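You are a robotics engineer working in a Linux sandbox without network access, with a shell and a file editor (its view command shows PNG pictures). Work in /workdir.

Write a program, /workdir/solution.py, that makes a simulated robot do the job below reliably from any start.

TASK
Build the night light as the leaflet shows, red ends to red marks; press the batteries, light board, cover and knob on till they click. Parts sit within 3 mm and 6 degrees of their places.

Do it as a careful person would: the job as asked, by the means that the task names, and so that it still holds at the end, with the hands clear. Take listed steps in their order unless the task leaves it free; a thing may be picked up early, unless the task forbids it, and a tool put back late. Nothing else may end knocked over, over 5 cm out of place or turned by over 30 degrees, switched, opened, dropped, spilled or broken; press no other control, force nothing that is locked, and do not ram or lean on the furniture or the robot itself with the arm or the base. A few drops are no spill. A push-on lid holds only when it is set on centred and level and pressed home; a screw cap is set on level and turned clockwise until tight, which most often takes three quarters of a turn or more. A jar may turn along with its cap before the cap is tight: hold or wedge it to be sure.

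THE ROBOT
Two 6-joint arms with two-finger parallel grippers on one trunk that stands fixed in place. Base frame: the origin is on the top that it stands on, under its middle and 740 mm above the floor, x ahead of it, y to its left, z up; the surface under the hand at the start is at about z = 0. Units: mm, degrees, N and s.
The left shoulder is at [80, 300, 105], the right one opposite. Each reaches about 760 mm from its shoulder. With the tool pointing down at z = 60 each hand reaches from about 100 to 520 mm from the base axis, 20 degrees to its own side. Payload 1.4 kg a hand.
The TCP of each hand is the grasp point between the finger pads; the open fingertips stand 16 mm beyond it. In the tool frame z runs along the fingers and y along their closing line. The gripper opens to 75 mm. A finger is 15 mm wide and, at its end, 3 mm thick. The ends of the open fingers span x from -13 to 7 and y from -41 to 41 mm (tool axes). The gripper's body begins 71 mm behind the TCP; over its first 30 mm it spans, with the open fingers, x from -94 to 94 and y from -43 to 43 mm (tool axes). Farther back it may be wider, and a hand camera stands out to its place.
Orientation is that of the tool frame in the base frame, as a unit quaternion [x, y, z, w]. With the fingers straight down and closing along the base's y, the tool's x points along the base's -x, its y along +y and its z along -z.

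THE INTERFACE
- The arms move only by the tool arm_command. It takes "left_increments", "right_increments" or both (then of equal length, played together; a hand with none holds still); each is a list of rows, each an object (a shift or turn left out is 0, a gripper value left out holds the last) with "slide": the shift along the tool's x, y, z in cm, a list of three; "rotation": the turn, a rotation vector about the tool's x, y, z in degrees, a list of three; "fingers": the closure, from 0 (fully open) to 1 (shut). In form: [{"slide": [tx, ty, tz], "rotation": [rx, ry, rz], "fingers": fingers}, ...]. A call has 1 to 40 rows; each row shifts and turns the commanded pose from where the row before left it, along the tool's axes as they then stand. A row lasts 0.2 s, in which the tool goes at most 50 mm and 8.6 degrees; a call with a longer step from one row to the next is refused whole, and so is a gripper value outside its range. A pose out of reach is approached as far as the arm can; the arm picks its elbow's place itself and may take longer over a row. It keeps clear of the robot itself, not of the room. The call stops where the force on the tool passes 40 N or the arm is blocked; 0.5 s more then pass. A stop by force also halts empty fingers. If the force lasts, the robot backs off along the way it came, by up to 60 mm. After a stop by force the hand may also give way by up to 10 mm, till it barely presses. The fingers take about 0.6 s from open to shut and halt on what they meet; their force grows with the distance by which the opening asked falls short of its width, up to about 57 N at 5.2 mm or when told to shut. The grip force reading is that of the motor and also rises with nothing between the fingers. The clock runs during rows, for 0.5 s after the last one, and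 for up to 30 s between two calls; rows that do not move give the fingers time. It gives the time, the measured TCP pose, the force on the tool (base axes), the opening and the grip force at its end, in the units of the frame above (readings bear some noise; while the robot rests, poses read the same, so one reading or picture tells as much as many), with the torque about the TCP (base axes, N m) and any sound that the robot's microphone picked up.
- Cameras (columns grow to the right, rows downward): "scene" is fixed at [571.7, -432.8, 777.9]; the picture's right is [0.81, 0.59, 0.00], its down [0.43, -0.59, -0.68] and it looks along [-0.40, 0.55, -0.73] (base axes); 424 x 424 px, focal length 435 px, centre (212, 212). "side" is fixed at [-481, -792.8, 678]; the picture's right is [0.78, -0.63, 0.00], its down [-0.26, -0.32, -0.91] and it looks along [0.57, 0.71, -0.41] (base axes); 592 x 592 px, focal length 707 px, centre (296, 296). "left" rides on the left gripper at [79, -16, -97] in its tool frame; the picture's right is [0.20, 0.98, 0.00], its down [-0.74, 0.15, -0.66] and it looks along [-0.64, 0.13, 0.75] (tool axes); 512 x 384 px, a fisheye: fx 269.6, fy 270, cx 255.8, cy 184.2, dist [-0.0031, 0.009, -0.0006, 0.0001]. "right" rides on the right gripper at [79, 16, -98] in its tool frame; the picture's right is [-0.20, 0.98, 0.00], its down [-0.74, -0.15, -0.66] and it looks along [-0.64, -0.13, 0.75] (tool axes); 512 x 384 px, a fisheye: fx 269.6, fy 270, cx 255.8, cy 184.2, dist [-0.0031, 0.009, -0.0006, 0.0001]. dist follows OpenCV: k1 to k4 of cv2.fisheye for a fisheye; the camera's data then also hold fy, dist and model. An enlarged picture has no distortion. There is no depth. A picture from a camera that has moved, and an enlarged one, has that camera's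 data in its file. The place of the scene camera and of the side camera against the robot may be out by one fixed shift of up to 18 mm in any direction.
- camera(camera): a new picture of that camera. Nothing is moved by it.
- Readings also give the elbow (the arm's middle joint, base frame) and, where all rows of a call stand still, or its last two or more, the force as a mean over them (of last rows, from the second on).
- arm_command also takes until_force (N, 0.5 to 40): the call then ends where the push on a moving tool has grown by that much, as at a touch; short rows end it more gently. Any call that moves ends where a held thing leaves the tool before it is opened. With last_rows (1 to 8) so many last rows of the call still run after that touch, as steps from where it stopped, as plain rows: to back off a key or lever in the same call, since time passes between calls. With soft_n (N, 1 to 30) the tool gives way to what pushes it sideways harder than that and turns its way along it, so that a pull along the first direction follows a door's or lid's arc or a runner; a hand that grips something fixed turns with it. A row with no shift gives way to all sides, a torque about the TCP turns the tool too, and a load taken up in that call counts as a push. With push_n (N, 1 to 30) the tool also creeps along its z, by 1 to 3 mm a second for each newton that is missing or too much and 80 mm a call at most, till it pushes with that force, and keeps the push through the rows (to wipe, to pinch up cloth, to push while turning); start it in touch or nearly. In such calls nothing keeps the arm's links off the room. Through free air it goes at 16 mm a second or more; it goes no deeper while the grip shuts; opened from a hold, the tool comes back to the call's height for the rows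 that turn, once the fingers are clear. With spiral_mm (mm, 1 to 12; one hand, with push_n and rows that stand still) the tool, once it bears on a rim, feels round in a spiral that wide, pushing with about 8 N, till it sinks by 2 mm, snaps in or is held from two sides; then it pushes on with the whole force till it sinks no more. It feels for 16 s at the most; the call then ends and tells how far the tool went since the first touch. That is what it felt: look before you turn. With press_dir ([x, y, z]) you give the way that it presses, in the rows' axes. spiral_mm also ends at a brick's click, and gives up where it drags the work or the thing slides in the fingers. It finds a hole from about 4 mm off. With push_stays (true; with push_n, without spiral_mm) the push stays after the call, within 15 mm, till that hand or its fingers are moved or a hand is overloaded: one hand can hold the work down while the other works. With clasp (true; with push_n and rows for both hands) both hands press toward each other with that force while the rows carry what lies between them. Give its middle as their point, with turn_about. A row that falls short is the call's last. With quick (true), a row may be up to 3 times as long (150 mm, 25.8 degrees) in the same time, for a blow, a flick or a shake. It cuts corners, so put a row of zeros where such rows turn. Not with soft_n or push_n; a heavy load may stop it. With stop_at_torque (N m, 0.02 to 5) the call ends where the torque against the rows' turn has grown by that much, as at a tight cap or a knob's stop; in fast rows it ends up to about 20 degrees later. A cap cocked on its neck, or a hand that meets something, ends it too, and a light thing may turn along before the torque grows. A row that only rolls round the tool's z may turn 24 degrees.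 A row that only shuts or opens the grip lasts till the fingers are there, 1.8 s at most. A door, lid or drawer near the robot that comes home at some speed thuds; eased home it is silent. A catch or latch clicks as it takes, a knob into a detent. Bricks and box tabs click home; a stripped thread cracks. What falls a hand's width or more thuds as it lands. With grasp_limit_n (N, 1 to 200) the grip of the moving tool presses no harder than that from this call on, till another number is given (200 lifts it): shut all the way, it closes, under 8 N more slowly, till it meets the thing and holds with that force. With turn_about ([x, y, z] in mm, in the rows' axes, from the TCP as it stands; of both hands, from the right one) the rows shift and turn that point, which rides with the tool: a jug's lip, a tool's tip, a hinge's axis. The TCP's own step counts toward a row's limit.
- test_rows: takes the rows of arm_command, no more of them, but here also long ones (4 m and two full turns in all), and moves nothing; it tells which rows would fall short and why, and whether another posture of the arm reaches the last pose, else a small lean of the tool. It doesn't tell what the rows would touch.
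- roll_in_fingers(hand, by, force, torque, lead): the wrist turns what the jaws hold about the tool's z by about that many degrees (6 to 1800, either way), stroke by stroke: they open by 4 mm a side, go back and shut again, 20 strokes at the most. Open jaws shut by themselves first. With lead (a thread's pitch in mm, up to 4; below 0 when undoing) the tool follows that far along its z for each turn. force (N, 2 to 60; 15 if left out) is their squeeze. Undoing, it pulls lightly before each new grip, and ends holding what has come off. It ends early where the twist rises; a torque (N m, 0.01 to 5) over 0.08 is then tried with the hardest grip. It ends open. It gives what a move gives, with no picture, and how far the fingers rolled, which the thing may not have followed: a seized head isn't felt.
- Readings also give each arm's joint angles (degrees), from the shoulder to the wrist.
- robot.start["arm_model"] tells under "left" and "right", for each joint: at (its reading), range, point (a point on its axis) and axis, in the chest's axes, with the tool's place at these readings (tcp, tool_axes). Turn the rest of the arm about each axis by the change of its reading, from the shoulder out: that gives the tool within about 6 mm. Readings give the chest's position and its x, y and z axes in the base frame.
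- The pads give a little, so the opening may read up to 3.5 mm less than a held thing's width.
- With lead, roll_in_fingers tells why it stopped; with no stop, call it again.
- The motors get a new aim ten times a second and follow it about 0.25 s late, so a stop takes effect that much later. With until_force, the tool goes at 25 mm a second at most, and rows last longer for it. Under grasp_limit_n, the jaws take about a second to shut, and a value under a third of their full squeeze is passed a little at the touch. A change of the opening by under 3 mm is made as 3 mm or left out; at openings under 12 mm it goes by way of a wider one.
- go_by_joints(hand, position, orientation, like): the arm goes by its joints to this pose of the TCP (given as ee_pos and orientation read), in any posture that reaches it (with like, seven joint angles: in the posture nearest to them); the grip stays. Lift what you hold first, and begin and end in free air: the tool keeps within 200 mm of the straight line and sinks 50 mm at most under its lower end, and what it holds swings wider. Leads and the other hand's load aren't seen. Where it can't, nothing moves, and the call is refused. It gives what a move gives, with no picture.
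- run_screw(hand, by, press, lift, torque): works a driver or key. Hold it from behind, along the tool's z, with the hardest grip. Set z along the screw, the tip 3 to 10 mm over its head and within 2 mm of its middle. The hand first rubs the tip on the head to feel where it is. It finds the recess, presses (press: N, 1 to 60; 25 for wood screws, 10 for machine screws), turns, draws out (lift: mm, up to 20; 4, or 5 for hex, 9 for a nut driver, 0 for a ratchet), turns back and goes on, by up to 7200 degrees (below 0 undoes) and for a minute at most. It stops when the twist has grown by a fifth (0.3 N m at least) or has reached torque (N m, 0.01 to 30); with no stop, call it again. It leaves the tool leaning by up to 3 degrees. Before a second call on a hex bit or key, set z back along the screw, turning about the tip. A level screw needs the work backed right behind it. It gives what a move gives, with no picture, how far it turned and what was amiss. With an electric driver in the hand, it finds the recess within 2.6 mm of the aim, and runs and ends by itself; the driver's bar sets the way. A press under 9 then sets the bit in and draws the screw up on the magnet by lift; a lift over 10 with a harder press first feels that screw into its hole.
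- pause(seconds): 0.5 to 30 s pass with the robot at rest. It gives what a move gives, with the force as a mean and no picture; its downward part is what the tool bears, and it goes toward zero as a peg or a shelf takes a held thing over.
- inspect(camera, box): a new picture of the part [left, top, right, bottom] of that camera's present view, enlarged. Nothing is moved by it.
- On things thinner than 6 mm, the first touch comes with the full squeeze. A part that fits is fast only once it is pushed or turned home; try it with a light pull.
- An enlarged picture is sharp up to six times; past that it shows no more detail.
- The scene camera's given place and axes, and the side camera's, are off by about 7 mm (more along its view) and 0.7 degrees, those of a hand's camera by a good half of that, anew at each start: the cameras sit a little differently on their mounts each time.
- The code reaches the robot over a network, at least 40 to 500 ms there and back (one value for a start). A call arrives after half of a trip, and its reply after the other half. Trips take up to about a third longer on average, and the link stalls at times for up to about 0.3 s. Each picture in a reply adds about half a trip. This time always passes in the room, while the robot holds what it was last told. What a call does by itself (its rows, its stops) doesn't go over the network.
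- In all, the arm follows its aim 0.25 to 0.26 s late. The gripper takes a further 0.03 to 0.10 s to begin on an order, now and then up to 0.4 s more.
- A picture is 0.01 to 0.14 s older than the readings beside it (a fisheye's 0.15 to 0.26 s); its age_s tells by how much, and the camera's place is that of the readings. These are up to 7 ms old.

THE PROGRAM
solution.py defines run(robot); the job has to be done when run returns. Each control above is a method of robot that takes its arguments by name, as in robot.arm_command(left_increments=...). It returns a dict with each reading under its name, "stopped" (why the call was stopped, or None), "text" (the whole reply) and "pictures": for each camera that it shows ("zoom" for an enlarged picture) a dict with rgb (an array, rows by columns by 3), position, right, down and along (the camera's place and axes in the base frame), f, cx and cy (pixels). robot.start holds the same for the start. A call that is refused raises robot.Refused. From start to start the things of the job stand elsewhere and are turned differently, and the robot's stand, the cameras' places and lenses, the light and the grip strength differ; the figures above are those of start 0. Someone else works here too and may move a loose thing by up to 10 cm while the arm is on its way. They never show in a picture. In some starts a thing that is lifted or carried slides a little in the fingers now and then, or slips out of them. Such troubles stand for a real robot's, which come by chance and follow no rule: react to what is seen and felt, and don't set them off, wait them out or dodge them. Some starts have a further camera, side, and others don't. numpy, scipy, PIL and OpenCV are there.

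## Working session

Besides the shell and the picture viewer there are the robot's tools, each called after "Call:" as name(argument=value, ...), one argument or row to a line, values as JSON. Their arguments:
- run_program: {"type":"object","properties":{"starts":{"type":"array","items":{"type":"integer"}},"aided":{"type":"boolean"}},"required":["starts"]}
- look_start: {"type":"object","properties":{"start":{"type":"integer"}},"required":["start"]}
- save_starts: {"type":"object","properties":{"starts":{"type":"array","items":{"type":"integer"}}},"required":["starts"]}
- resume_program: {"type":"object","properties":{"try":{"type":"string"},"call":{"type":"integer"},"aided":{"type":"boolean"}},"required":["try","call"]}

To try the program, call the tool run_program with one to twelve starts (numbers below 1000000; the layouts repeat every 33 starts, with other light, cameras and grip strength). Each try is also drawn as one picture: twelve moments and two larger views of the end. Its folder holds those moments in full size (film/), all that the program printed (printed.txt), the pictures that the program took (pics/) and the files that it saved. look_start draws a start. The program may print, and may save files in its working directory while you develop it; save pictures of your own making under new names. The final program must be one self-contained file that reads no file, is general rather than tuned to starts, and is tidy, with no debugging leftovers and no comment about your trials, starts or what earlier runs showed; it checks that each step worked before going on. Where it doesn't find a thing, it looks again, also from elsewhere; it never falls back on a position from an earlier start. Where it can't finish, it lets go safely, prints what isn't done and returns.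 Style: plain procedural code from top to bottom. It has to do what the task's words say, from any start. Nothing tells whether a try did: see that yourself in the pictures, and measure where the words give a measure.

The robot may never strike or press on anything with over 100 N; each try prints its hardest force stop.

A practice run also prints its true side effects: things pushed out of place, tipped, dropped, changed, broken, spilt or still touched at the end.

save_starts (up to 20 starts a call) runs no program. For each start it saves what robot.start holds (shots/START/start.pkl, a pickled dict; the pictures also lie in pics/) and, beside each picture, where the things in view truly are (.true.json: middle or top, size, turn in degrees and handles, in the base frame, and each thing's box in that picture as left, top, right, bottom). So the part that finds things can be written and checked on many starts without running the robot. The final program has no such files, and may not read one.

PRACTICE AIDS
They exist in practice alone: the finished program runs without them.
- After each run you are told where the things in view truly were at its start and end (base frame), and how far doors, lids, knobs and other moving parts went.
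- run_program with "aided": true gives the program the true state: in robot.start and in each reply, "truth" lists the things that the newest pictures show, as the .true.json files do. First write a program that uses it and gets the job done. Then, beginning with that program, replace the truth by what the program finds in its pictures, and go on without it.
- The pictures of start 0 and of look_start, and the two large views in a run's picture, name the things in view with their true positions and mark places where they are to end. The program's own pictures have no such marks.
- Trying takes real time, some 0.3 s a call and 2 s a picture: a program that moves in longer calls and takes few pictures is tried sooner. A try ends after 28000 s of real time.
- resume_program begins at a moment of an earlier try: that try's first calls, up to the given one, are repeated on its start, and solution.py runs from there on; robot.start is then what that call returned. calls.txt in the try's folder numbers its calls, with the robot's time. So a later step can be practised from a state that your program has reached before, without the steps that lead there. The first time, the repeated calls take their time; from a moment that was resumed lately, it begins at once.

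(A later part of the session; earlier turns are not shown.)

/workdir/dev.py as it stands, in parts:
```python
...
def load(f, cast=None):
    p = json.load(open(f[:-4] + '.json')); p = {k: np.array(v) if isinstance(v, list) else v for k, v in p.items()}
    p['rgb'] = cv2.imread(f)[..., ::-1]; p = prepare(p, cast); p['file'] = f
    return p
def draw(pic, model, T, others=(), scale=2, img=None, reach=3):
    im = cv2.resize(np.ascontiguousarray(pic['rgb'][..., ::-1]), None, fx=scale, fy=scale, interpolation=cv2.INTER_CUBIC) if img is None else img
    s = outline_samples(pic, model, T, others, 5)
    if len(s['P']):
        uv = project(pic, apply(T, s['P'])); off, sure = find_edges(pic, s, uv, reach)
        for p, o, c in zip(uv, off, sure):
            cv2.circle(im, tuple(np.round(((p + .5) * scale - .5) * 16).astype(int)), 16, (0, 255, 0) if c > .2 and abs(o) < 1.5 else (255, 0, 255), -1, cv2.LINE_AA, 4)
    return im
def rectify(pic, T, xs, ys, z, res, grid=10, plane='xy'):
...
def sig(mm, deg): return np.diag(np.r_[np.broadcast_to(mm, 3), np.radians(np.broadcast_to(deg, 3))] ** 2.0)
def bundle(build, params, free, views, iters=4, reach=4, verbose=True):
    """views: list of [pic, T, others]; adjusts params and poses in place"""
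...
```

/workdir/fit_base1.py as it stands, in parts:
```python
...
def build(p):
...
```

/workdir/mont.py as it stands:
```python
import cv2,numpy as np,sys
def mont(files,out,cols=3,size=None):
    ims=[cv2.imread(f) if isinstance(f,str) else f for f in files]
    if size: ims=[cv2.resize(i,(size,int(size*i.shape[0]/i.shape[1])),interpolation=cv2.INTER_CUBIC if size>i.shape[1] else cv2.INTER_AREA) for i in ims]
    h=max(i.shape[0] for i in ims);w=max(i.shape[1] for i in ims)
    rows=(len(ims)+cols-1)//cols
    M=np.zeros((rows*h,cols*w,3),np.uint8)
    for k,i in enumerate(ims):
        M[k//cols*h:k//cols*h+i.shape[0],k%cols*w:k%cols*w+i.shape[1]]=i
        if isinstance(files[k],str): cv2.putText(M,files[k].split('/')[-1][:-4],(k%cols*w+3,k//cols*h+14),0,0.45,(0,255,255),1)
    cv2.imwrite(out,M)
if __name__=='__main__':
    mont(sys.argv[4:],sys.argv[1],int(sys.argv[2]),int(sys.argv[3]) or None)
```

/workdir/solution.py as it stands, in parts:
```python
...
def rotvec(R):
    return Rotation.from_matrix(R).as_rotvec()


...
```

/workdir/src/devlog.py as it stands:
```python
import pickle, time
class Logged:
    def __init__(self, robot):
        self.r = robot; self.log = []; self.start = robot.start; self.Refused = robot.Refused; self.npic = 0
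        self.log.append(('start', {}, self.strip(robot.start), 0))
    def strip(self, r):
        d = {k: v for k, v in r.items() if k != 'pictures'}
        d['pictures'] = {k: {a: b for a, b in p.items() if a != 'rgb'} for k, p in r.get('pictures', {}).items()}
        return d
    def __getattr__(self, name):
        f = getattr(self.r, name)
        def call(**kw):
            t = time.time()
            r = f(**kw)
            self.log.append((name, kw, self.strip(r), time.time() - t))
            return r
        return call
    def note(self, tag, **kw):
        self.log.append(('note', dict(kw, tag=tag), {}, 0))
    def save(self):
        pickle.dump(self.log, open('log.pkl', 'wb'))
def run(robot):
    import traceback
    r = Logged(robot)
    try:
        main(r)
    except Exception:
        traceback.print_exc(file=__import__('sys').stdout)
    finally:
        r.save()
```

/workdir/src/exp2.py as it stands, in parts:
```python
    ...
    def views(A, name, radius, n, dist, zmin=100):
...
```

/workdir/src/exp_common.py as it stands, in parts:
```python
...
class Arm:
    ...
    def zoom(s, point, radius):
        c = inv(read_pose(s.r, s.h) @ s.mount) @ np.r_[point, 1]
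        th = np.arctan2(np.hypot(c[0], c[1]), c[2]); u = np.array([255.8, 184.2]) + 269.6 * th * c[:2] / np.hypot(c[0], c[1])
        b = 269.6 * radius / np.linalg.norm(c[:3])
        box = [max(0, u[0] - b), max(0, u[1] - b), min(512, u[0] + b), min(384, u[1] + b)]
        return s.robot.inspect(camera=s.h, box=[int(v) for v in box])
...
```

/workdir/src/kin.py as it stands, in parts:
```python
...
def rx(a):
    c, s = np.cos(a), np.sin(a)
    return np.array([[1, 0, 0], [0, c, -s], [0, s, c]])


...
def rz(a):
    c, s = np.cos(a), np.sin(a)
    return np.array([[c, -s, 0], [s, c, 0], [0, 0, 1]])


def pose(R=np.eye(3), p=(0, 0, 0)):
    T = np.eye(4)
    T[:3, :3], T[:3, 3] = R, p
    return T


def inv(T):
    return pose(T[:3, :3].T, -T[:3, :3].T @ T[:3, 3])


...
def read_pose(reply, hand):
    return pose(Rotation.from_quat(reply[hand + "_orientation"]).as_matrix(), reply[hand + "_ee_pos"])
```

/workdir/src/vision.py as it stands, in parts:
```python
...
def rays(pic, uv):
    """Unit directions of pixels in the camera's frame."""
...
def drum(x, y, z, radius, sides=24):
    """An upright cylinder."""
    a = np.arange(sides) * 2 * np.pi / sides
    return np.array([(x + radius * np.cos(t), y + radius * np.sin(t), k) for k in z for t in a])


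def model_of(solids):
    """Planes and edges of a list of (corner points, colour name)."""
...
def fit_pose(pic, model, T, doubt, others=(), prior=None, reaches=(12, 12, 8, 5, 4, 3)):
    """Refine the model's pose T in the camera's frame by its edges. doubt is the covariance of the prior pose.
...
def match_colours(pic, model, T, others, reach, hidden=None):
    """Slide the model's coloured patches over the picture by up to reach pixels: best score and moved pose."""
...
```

View /workdir/v/a.png

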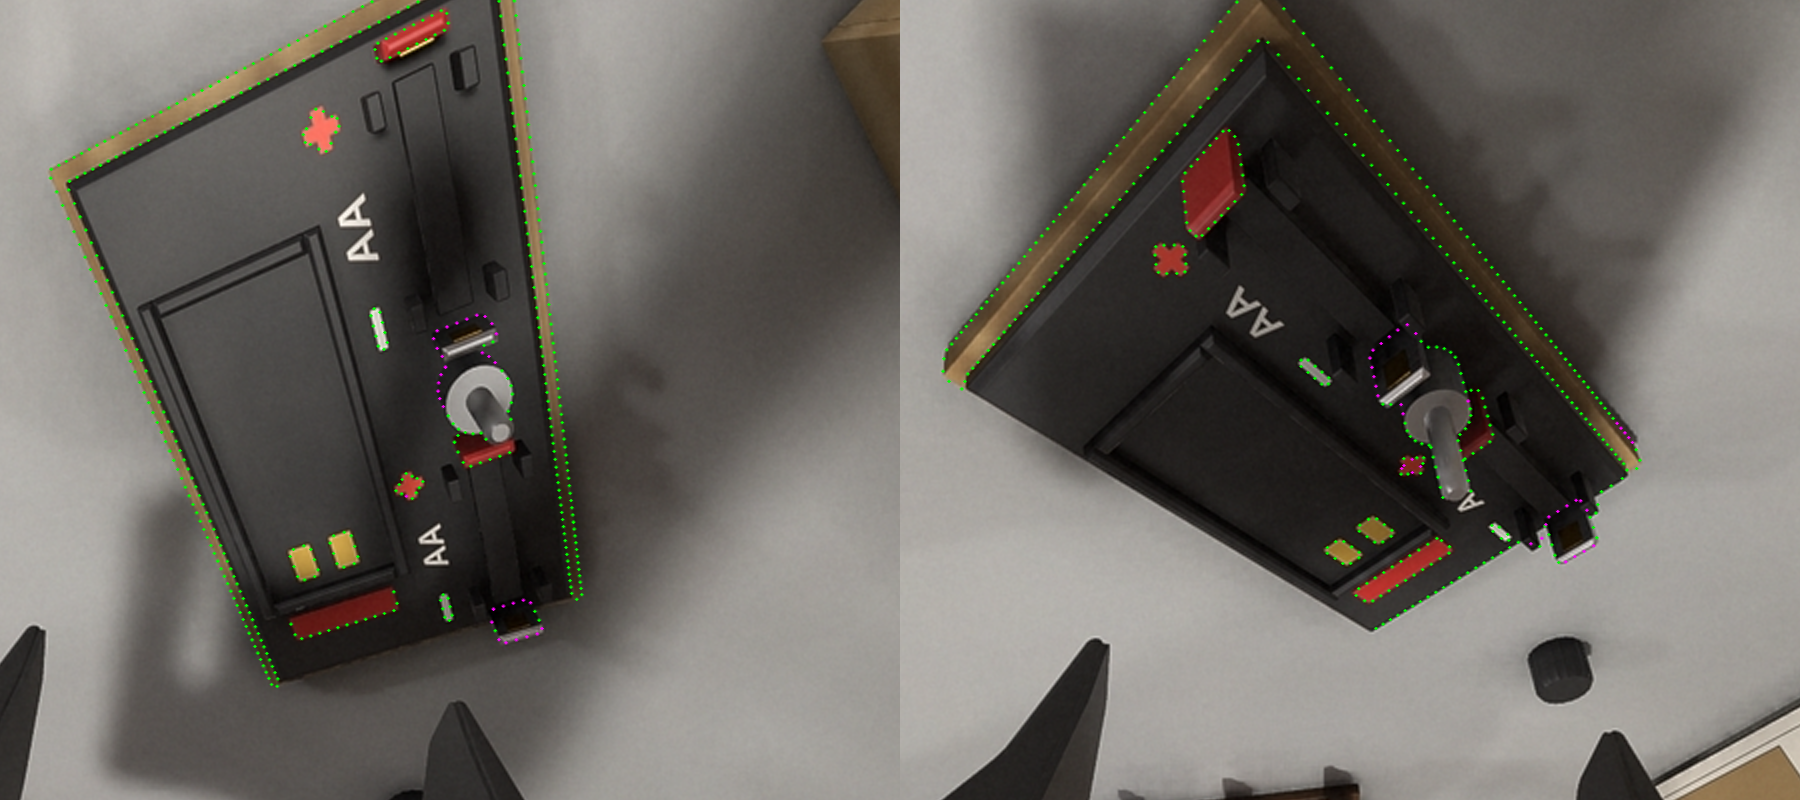

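```bash
cd /workdir; cat > fit_cover.py <<'E'
from dev import *
fs = sorted(glob.glob('runs/006_start4/pics/*zoom.png'))
def init(files,build,P,W,reach=70,dbt=sig(20,3)):
    m=model_of(build(P)); views=[]
    for f in files:
        pic=load(f); T=inv(pic['camera'])@W
        sc,T1=match_colours(pic,m,T,(),reach)
        r=fit_pose(pic,m,T1,dbt,reaches=(16,16,12,12,8,5,4,3)); views.append([pic,r['pose'],(),dbt])
        print(f[-12:],round(sc,2),round(r['share'],2),r['count'],end='; ')
    print(); return views
def cover(p):
    g=type('P',(),p)
    S=[(box((-75,75),(-50,50),(0,g.h)),'wood'),(box((-g.bx,g.bx),(g.by0,g.by1),(g.h,g.H)),'wood'),(drum(g.hx,g.hy,(g.h,g.h+.05),g.hr),'shade')]
    for k in range(4):
        y=g.s0+k*g.pitch; S.append((box((-g.sx,g.sx),(y-g.sw,y+g.sw),(g.H,g.H+.05)),'shade'))
    return S
P=dict(h=32,H=44,bx=42,by0=-6,by1=44,hx=0,hy=-28,hr=4,s0=2.5,pitch=11,sx=31,sw=2.5)
V=init(fs[14:22],cover,P,pose(rz(np.radians(-175)),[275,244,0]))
bundle(cover,P,[k for k in P if k not in('bx','by0','by1')],V,5,8,False);bundle(cover,P,[k for k in P if k not in('bx','by0','by1')],V,4,3)
m=model_of(cover(P)); A=[draw(v[0],m,v[1],scale=1.5) for v in (V[1],V[4])]
B=rectify(V[1][0],V[1][1],(-50,50),(-15,55),P['H'],8); B2=rectify(V[0][0],V[0][1],(-50,50),(-15,55),P['H'],8)
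def board(p):
    g=type('P',(),p); z=(g.h,g.h+.05)
    S=[(box((-40,40),(-g.w,g.w),(0,g.h)),'white'),(box((g.r0,g.r1),(-g.rw,g.rw),z),'red')]
    for k in range(6):
        for s in (-1,1): S.append((box((g.l0+k*g.lp-g.a,g.l0+k*g.lp+g.a),(s*g.ly-g.b,s*g.ly+g.b),z),'yellow'))
    return S
P=dict(w=18,h=15,r0=-38,r1=-29,rw=16,l0=-20,lp=10,ly=8,a=2,b=2)
V=init(fs[22:27],board,P,pose(rz(np.radians(49)),[379,565,0]))
bundle(board,P,list(P),V,5,10,False);bundle(board,P,list(P),V,4,3)
m=model_of(board(P)); A+=[draw(v[0],m,v[1],scale=1.5) for v in (V[1],V[3])]
def cell(p):
    g=type('P',(),p)
    return [(drum(0,0,(g.x0,g.x1),g.r)[:,[2,0,1]],'cell'),(drum(0,0,(g.x1,g.x2),g.r)[:,[2,0,1]],'red')]
P=dict(x0=-25,x1=10,x2=24,r=7.1)
V=init(fs[27:31],cell,P,pose(rz(np.radians(163)),[502,328,7]),100,sig(20,1))
bundle(cell,P,['x1','x2'],V,5,10,False);bundle(cell,P,['x1','x2'],V,4,3)
m=model_of(cell(P)); A+=[draw(v[0],m,v[1],scale=1.5) for v in (V[1],V[2])]
for v in V: print((v[0]['camera']@v[1])[:3,3])
def knob(p):
    g=type('P',(),p)
    return [(drum(0,0,(0,g.h),g.r),'dark')]
P=dict(h=17,r=11)
V=init(fs[31:35],knob,P,pose(np.eye(3),[334,-6,0]),100,sig(20,1))
bundle(knob,P,['h'],V,5,10,False);bundle(knob,P,['h'],V,4,3)
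for v in V: print((v[0]['camera']@v[1])[:3,3])
m=model_of(knob(P)); A+=[draw(v[0],m,v[1],scale=1.5) for v in (V[0],V[1])]
mont(A,'v/a.png',4,500); mont([B,B2],'v/b.png',2)
E
python3 fit_cover.py
```

```text
038_zoom.png 0.67 0.96 348; 041_zoom.png 0.62 0.98 337; 043_zoom.png 0.59 0.95 315; 046_zoom.png 0.56 0.98 284; 048_zoom.png 0.62 0.98 285; 050_zoom.png 0.59 0.99 281; 053_zoom.png 0.62 0.97 322; 056_zoom.png 0.61 0.98 303; 
rms [0.2  0.18 0.28 0.13 0.22 0.18 0.3  0.27]
h=31.79(0.16), H=43.11(0.14), hx=0.08(0.08), hy=-27.95(0.08), hr=4.57(0.05), s0=2.54(0.03), pitch=11.03(0.01), sx=30.50(0.04), sw=2.43(0.01)
059_zoom.png 0.48 0.81 211; 062_zoom.png 0.46 0.79 188; 064_zoom.png 0.47 0.84 199; 067_zoom.png 0.5 0.82 211; 069_zoom.png 0.44 0.84 213; 
rms [0.39 0.39 0.31 0.36 0.37]
w=18.02(0.02), h=14.25(0.06), r0=-37.81(0.06), r1=-28.62(0.06), rw=16.19(0.04), l0=-20.99(0.06), lp=10.41(0.01), ly=7.77(0.02), a=1.76(0.02), b=1.86(0.02)
072_zoom.png 0.0 0.0 0; 074_zoom.png 0.0 0.0 0; 076_zoom.png 0.0 0.0 0; 079_zoom.png 0.0 0.0 0; Traceback (most recent call last):
  File "/workdir/fit_cover.py", line 37, in <module>
    bundle(cell,P,['x1','x2'],V,5,10,False);bundle(cell,P,['x1','x2'],V,4,3)
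    ~~~~~~^^^^^^^^^^^^^^^^^^^^^^^^^^^^^^^^^
  File "/workdir/dev.py", line 43, in bundle
    off, sure = find_edges(pic, s, uv, reach); w = sure * np.maximum(1 - (off / (reach + .5)) ** 2, 0) ** 2
                ~~~~~~~~~~^^^^^^^^^^^^^^^^^^^
  File "/workdir/src/vision.py", line 200, in find_edges
    rgb, feature = (sum(sample(pic[k], line + s * across) for s in (-1, 0, 1)) / 3 for k in ("balanced", "feature"))
    ^^^^^^^^^^^^
  File "/workdir/src/vision.py", line 200, in <genexpr>
    rgb, feature = (sum(sample(pic[k], line + s * across) for s in (-1, 0, 1)) / 3 for k in ("balanced", "feature"))
                    ~~~^^^^^^^^^^^^^^^^^^^^^^^^^^^^^^^^^^^^^^^^^^^^^^^^^^^^^^^
  File "/workdir/src/vision.py", line 200, in <genexpr>
    rgb, feature = (sum(sample(pic[k], line + s * across) for s in (-1, 0, 1)) / 3 for k in ("balanced", "feature"))
                        ~~~~~~^^^^^^^^^^^^^^^^^^^^^^^^^^^
  File "/workdir/src/vision.py", line 79, in sample
    return cv2.remap(image, uv[..., 0], uv[..., 1], cv2.INTER_LINEAR, borderMode=cv2.BORDER_REPLICATE)
           ~~~~~~~~~^^^^^^^^^^^^^^^^^^^^^^^^^^^^^^^^^^^^^^^^^^^^^^^^^^^^^^^^^^^^^^^^^^^^^^^^^^^^^^^^^^
cv2.error: OpenCV(4.12.0) /io/opencv/modules/imgproc/src/imgwarp.cpp:1703: error: (-215:Assertion failed) !_map1.empty() in function 'remap'
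```

View /workdir/v/a.png

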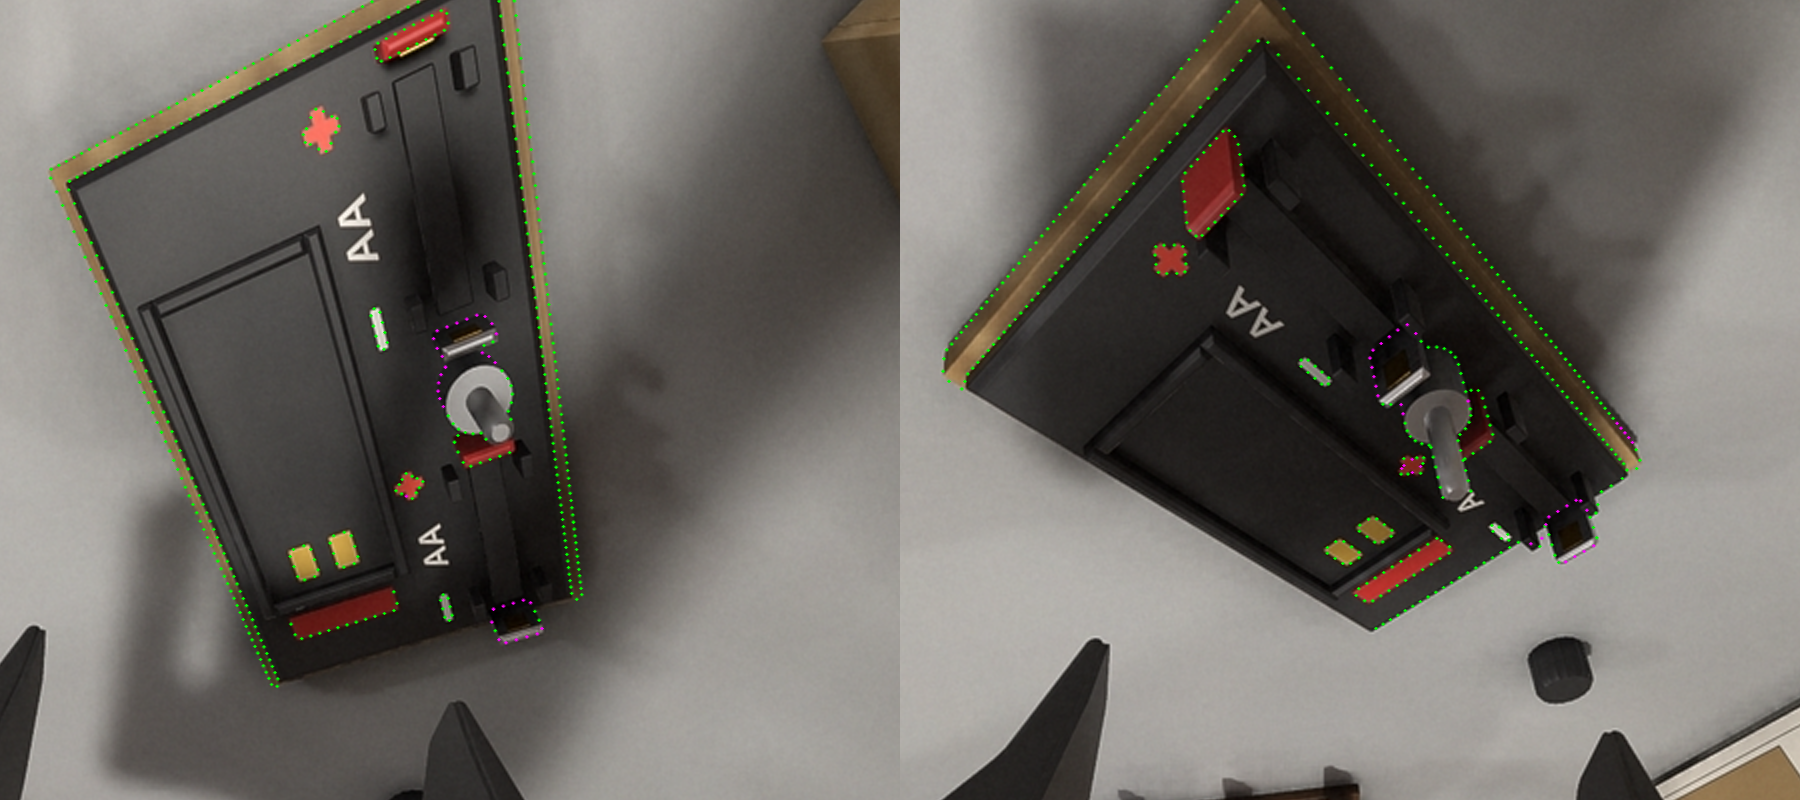

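View /workdir/v/b.png

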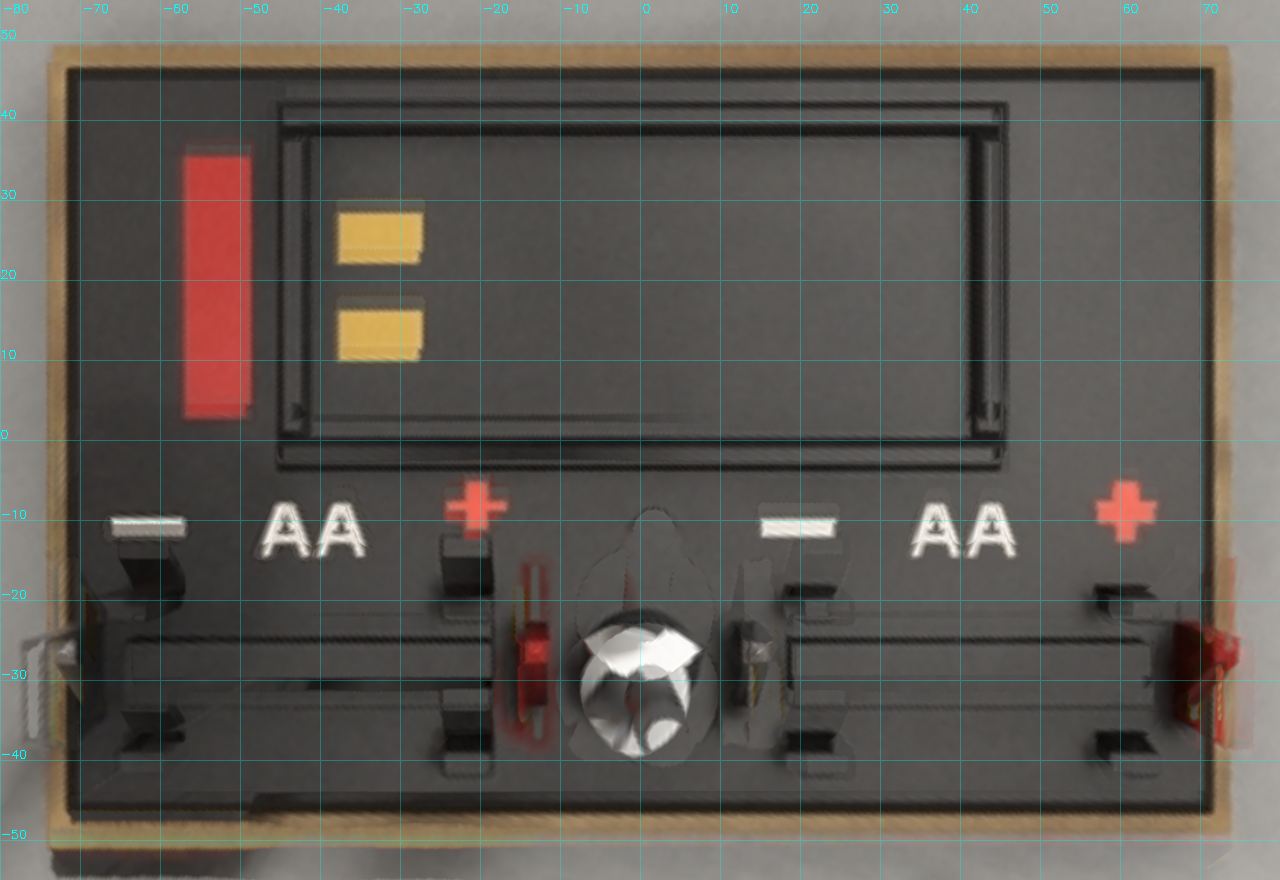

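```bash
cd /workdir; rm -f v/a.png v/b.png; sed -i 's/pose(rz(np.radians(163)),\[502,328,7\])/pose(rz(np.radians(54)),[404,334,7])/' fit_cover.py; python3 fit_cover.py | tail -14
```

```text
072_zoom.png 0.83 1.0 102; 074_zoom.png 0.8 0.96 97; 076_zoom.png 0.81 0.9 85; 079_zoom.png 0.8 0.94 95; 
rms [0.36 0.23 0.39 0.44]
x1=10.36(0.09), x2=24.27(0.09)
[409.08 330.7    2.76]
[404.34 330.69   3.78]
[413.01 337.28   1.74]
[407.64 329.88   3.25]
082_zoom.png 0.85 0.73 53; 085_zoom.png 0.82 0.8 61; 087_zoom.png 0.59 0.81 52; 089_zoom.png 0.85 0.96 68; 
rms [0.65 0.7  0.72 0.7 ]
h=15.50(0.09)
[341.59  -6.68  -3.5 ]
[332.75 -13.42   0.26]
[338.12 -11.38  -0.51]
[342.09  -1.72  -2.28]
```

View /workdir/v/a.png

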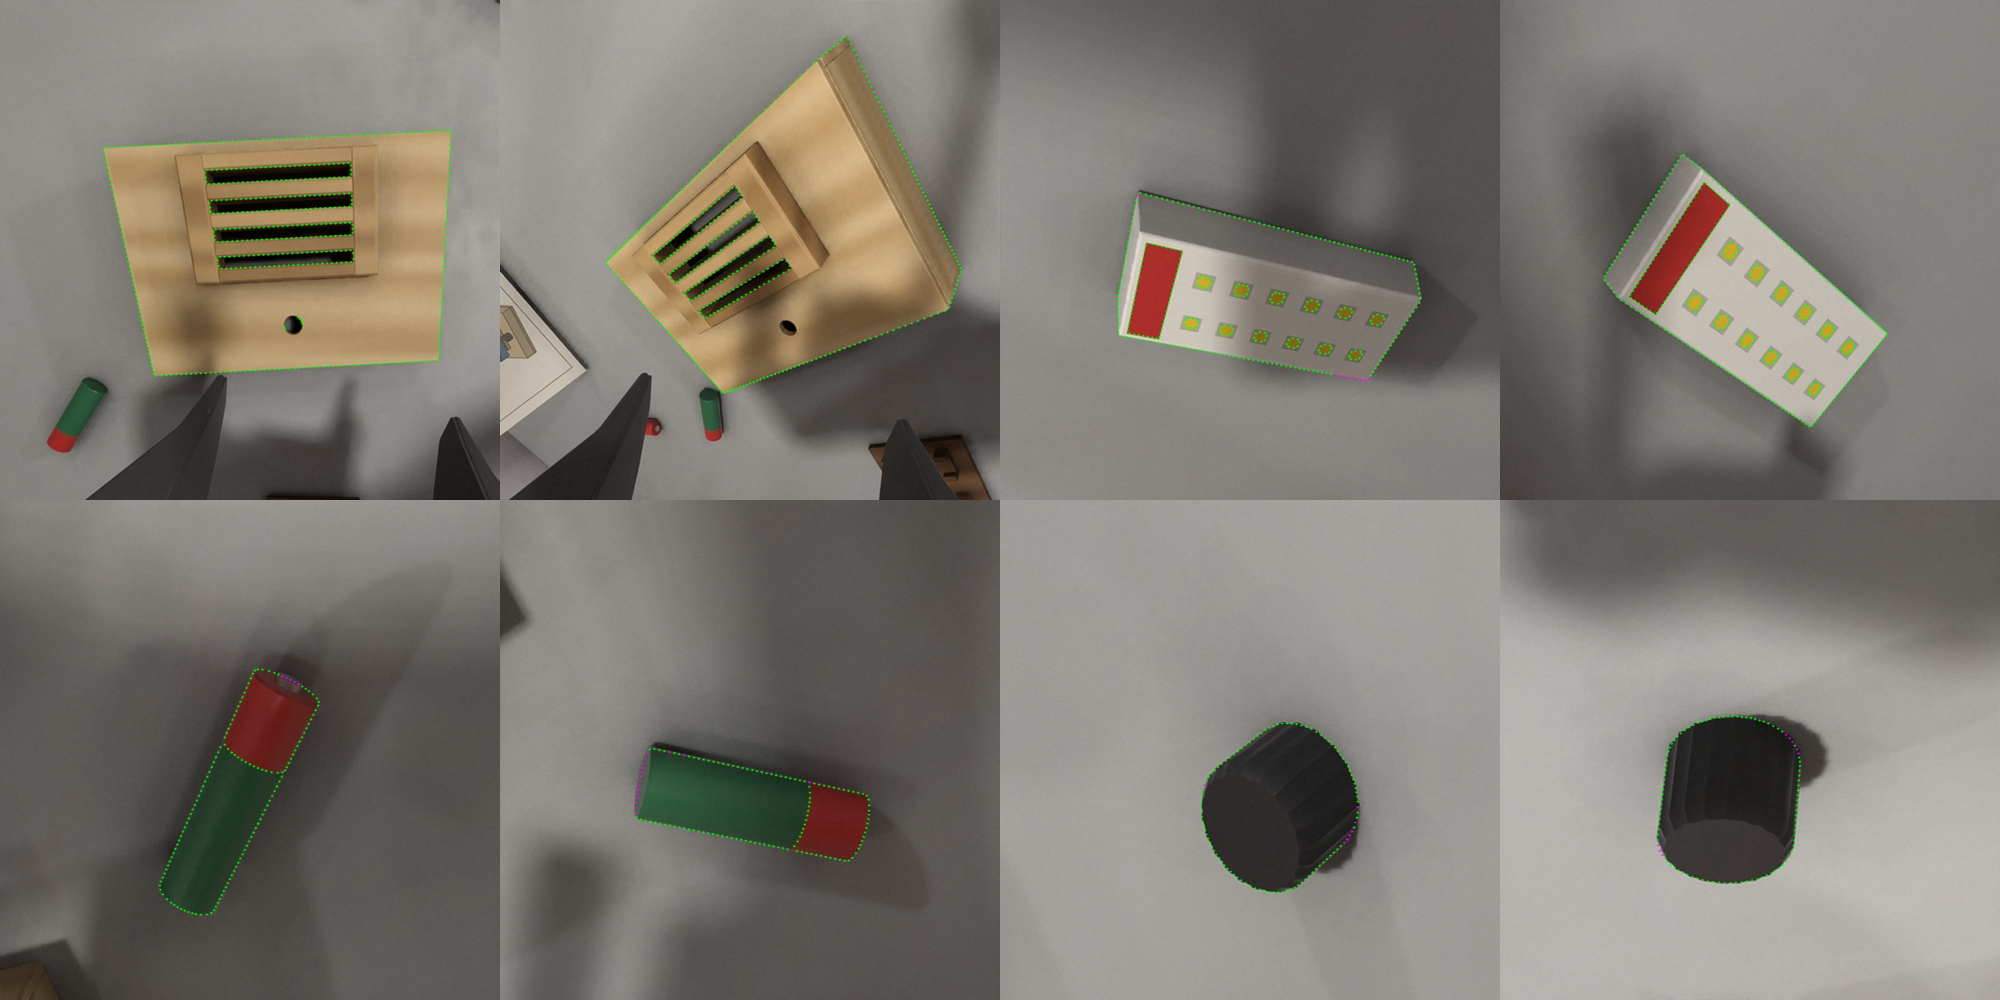

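View /workdir/v/b.png

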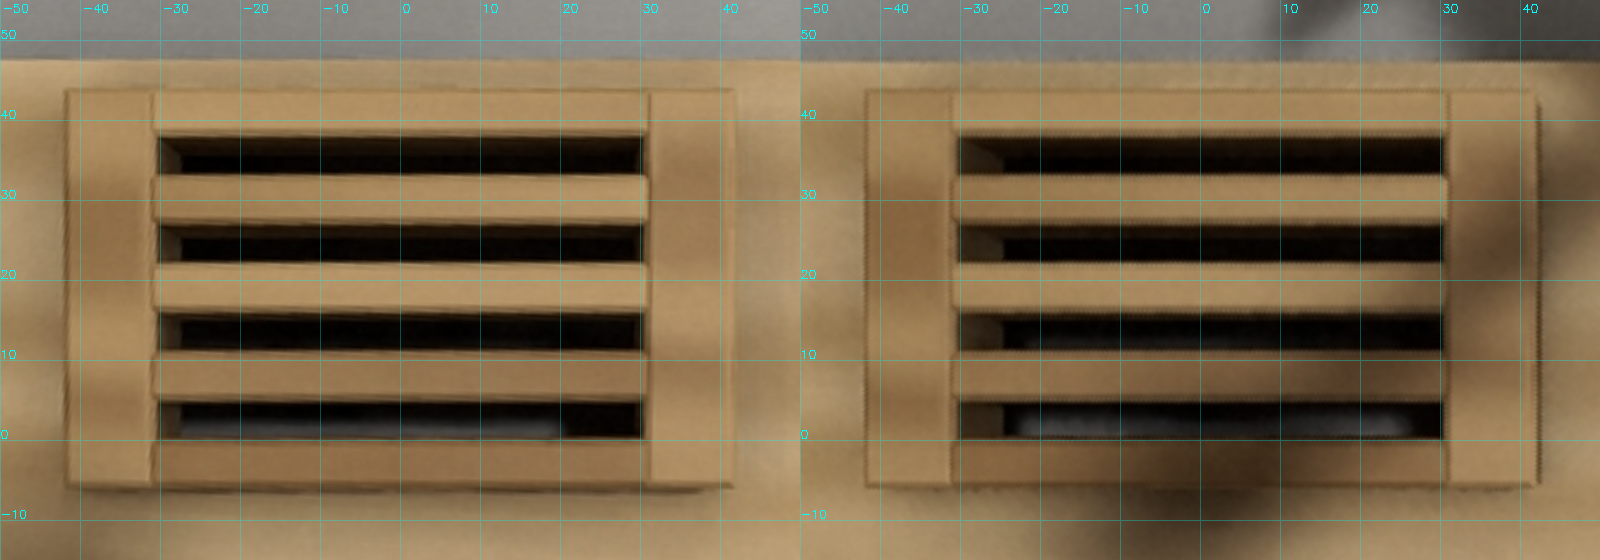

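```bash
cd /workdir; rm -f v/a.png v/b.png; cat > grip0.py <<'E'
from dev import *
fs = sorted(glob.glob('runs/006_start4/pics/*zoom.png'))
L=pickle.load(open('runs/006_start4/log.pkl','rb'))
R=[read_pose(L[i-1][2],'left') for i,l in enumerate(L) if l[0]=='note' and l[1]['tag']=='grip']
ims=[]
for k,(f,T) in enumerate([(fs[35],R[0]),(fs[37],R[1])]):
    pic=load(f); M=np.array([[0,1,0],[0,0,1],[1,0,0.]]) if k==0 else np.array([[0,0,-1],[0,1,0],[1,0,0.]])
    ims.append(rectify(pic,inv(pic['camera'])@T@pose(M),(-260,40),(-130,120),0,3,20))
for k,(f,T) in enumerate([(fs[36],R[0]),(fs[38],R[1])]):
    pic=load(f); M=np.array([[0,1,0],[0,0,1],[1,0,0.]]) if k==0 else np.array([[0,0,-1],[0,1,0],[1,0,0.]])
    ims.append(rectify(pic,inv(pic['camera'])@T@pose(M),(-110,40),(-85,40) if k==0 else (-65,60),0,6,10))
mont(ims,'v/a.png',2)
E
python3 grip0.py
```

```text
(no output)
```

View /workdir/v/a.png

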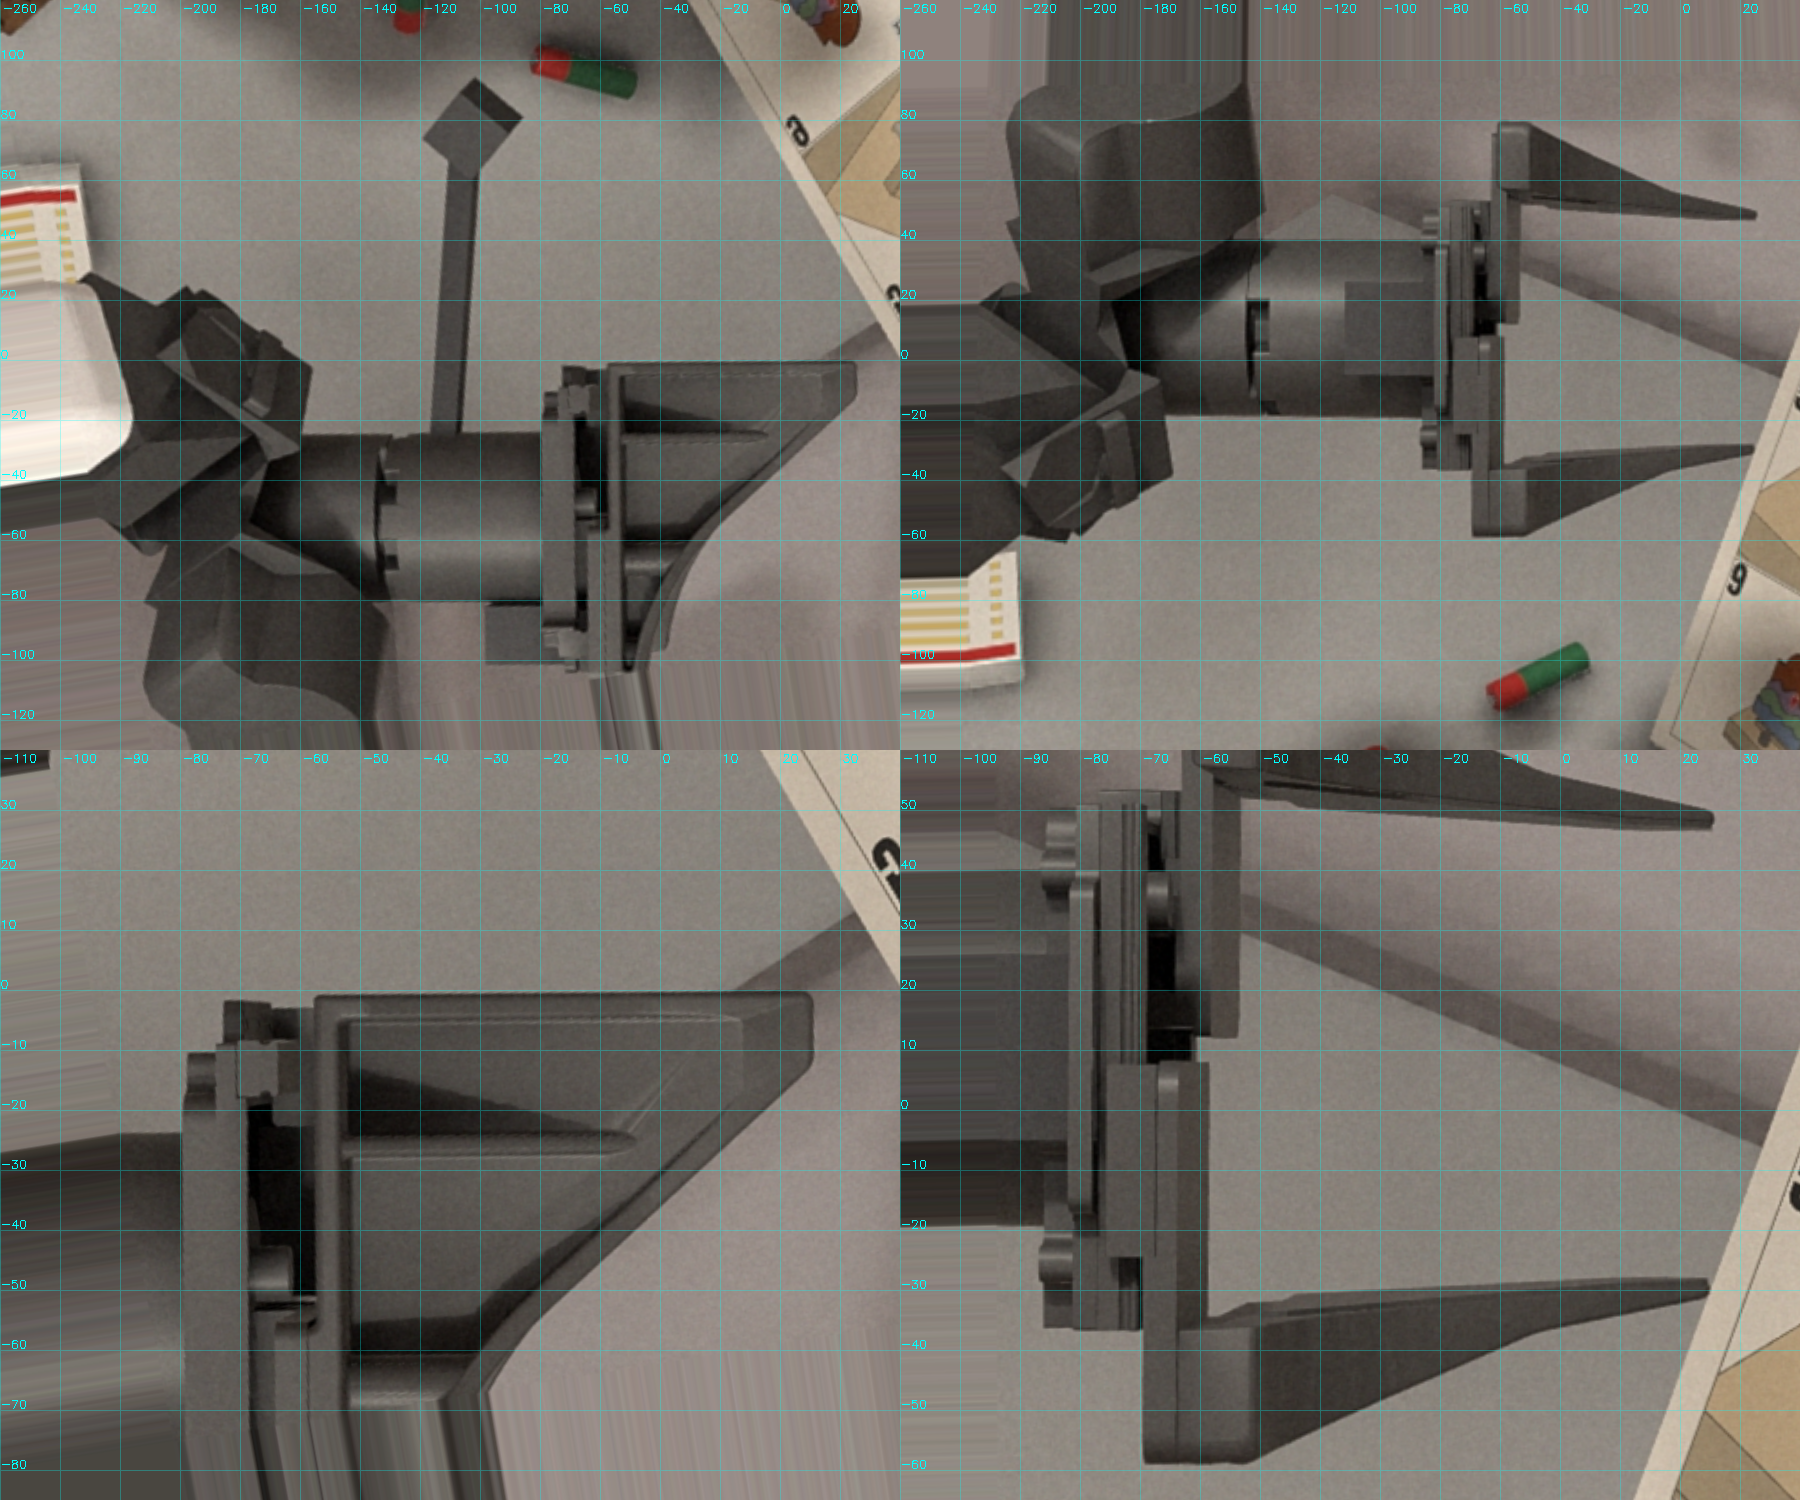

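```bash
cd /workdir; rm -f v/a.png
cat > src/models.py <<'E'
# ---------------------------------------------------------------- the kit and the hand, in mm

def patch(x, y, z):
    """A printed mark on a level face."""
    return box(x, y, (z, z + 0.05))


def base_solids():
    solids = [(box((-75, 75), (-50, 50), (0, 8)), "wood"),
              (np.vstack([box((-71.6, 71.6), (-46.6, 46.6), (8, 11)), box((-68.6, 68.6), (-43.6, 43.6), (14,))]), "dark"),
              (patch((-56.2, -48), (2.9, 35.1), 14), "red"),
              (drum(0, -28, (14, 28.5), 7.4, 12), "metal"), (drum(0, -28, (28.5, 52.5), 3, 12), "metal")]
    for side in (-1, 1):
        x = 40.1 * side
        solids += [(patch((-37.2, -26.9), (19 + 2.9 * side, 19 + 9.1 * side), 14), "yellow"),
                   (patch((x - 25.2, x - 16), (-11.7, -9.5), 14), "white"),
                   (patch((x + 16.1, x + 23.5), (-10, -7.3), 14), "red"), (patch((x + 18.5, x + 21.1), (-12.3, -4.9), 14), "red"),
                   (box((x + 25.8, x + 28.5), (-33.9, -22.1), (14, 28.7)), "red"),
                   (box((x - 25.8, x - 28.5), (-33.9, -22.1), (14, 28.7)), "metal"),
                   (box((-44.5, 44.5), (19 + 19 * side, 19 + 22.3 * side), (14, 17)), "dark"),
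                   (box((41 * side, 44.5 * side), (0, 38), (14, 17)), "dark")]
        solids += [(box((x + 18 * a, x + 24 * a), (-28 + 7.6 * b, -28 + 10 * b), (14, 24)), "dark")
                   for a in (-1, 1) for b in (-1, 1)]
    return solids


def cover_solids():
    slots = [(patch((-30.5, 30.5), (y - 2.45, y + 2.45), 43.2), "shade") for y in SLOT_Y]
    return [(box((-75, 75), (-50, 50), (0, 31.8)), "wood"), (box((-42, 42), (-5.7, 43.7), (31.8, 43.2)), "wood"),
            (drum(0, -28, (31.8, 31.85), 4.55, 12), "shade")] + slots


def board_solids():
    diodes = [(patch((x - 1.8, x + 1.8), (y - 1.85, y + 1.85), 14.3), "yellow")
              for x in -21 + 10.41 * np.arange(6) for y in (-7.77, 7.77)]
    return [(box((-40, 40), (-18, 18), (0, 14.25)), "white"), (patch((-37.8, -28.6), (-16.2, 16.2), 14.3), "red")] + diodes


def battery_solids():
    return [(drum(0, 0, ends, 7.1)[:, [2, 0, 1]], colour) for ends, colour in (((-25, 10.35), "cell"), ((10.35, 24.25), "red"))]


def knob_solids():
    return [(np.vstack([drum(0, 0, (0, 15), 10.9), drum(0, 0, (17,), 9.4)]), "dark")]


SLOT_Y = (2.5, 13.5, 24.5, 35.5)
E
cat > kinerr.py <<'E'
from dev import *
M={'lamp base':model_of(base_solids()),'slotted cover':model_of(cover_solids())}
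for s in range(33):
    st=pickle.load(open(f'shots/{s}/start.pkl','rb'))
    for h in ('left','right'):
        pic=load(f'shots/{s}/pics/000_{h}.png')
        for t in json.load(open(f'shots/{s}/pics/000_{h}.true.json'))['things']:
            if t['name'] in M:
                W=pose(rz(np.radians(t['yaw'])),[*t['centre'][:2],0]); m=M[t['name']]; T=inv(pic['camera'])@W
                sc,T1=match_colours(pic,m,T,(),35); r=fit_pose(pic,m,T1,sig(20,5))
                if r['count']<60 or r['share']<.7: continue
                mount=inv(read_pose(st,h))@pic['camera']; Tt=W@inv(r['pose'])@inv(mount); Tr=read_pose(st,h)
                print(s,h,t['name'][:5],round(r['share'],2),r['count'],'tcp',Tt[:3,3]-Tr[:3,3],'rot',np.degrees(rotvec(Tt[:3,:3]@Tr[:3,:3].T)),'sd',np.degrees(np.sqrt(np.diag(r['doubt'])[3:])), 'mount', mount[:3,3])
E
python3 kinerr.py
```

```text
0 left slott 1.0 64 tcp [-0.32  0.63  8.13] rot [ 2.09 -0.07  0.49] sd [0.7  1.47 0.62] mount [ 78.09 -16.53 -96.91]
1 left slott 0.97 183 tcp [ 0.46  1.95 -1.4 ] rot [-2.55 -0.63 -0.74] sd [0.28 0.46 0.27] mount [ 78.86 -17.39 -97.24]
2 left slott 1.0 189 tcp [ 1.1   4.46 -7.59] rot [ 0.17 -2.1  -1.23] sd [0.43 0.45 0.24] mount [ 78.99 -15.63 -97.31]
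3 left lamp  0.92 111 tcp [ 2.95  1.26 -4.57] rot [-1.61 -5.82  0.49] sd [0.82 0.56 0.26] mount [ 78.29 -15.04 -97.49]
3 left slott 1.0 137 tcp [ 4.78  1.39 -5.33] rot [-2.12 -6.06  0.46] sd [0.46 0.36 0.24] mount [ 78.29 -15.04 -97.49]
7 left slott 1.0 82 tcp [  8.23 -17.03  -0.77] rot [-3.78  0.31 -0.83] sd [0.53 0.73 0.43] mount [ 79.39 -15.43 -97.88]
8 right lamp  0.95 69 tcp [1.7  1.53 3.59] rot [ 0.02 -1.05  1.13] sd [1.08 0.72 0.3 ] mount [ 78.45  15.69 -97.28]
15 left lamp  0.88 91 tcp [-4.99 -0.63  6.85] rot [-2.03 -1.32  0.37] sd [0.72 0.44 0.27] mount [ 79.29 -15.13 -97.34]
15 left slott 0.99 141 tcp [-6.2  -1.13  8.5 ] rot [-2.4  -1.22  0.46] sd [0.49 0.49 0.37] mount [ 79.29 -15.13 -97.34]
24 left slott 0.96 105 tcp [-4.39  7.22 -1.34] rot [ 1.34 -1.4   0.09] sd [0.33 0.55 0.47] mount [ 77.46 -15.85 -97.57]
28 left lamp  0.94 61 tcp [ 3.83 -0.62 -1.29] rot [ 1.64 -1.51  3.36] sd [1.27 2.07 0.35] mount [ 77.86 -16.91 -97.71]
28 left slott 1.0 67 tcp [-0.99 -0.2   3.4 ] rot [ 1.92 -3.93  4.08] sd [1.25 1.5  1.  ] mount [ 77.86 -16.91 -97.71]
```

```bash
cd /workdir; cat > pole.py <<'E'
from dev import *
def tri(obs):
    A=np.zeros((3,3));b=np.zeros(3)
    for s,c,uv in obs:
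        p=load(f'shots/{s}/pics/000_{c}.png'); d=p['camera'][:3,:3]@rays(p,np.array(uv,float)); M=np.eye(3)-np.outer(d,d); A+=M;b+=M@p['camera'][:3,3]
    return np.linalg.solve(A,b)
print(tri([(6,'scene',(142,272)),(10,'scene',(165,300)),(0,'side',(215,455)),(0,'scene',(128,215)),(1,'scene',(163,345)),(8,'scene',(186,330)),(11,'scene',(325,258))]))
print(tri([(6,'scene',(55,117)),(10,'scene',(84,135)),(0,'side',(70,98)),(1,'scene',(19,103))]))
print(tri([(6,'scene',(67,58)),(10,'scene',(90,69)),(2,'scene',(187,165)),(7,'scene',(105,127))]))
ims=[]
for s in range(33):
    best=None
    for c in ('scene','side'):
        t=[t for t in json.load(open(f'shots/{s}/pics/000_{c}.true.json'))['things'] if t['name']=='leaflet']
        if t:
            t=t[0]; p=load(f'shots/{s}/pics/000_{c}.png'); W=pose(rz(np.radians(t['yaw'])),[*t['centre'][:2],0])
            F=W@pose(rx(np.radians(62)),[0,-96.5,0]); e=inv(F@np.eye(4))@p['camera'][:,3]
            q=e[2]/np.linalg.norm(e[:3])**2*p['f']
            if best is None or q>best[0]: best=(q,rectify(p,inv(p['camera'])@F,(-240,240),(-20,320),0,.65,0))
    if best: cv2.putText(best[1],str(s),(3,14),0,.5,(0,255,255)); ims.append(best[1])
mont(ims,'v/a.png',6)
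E
python3 pole.py
```

```text
[ 6.94  1.39 22.85]
[-158.3    -1.35  561.7 ]
[-121.02   13.39  677.68]
```

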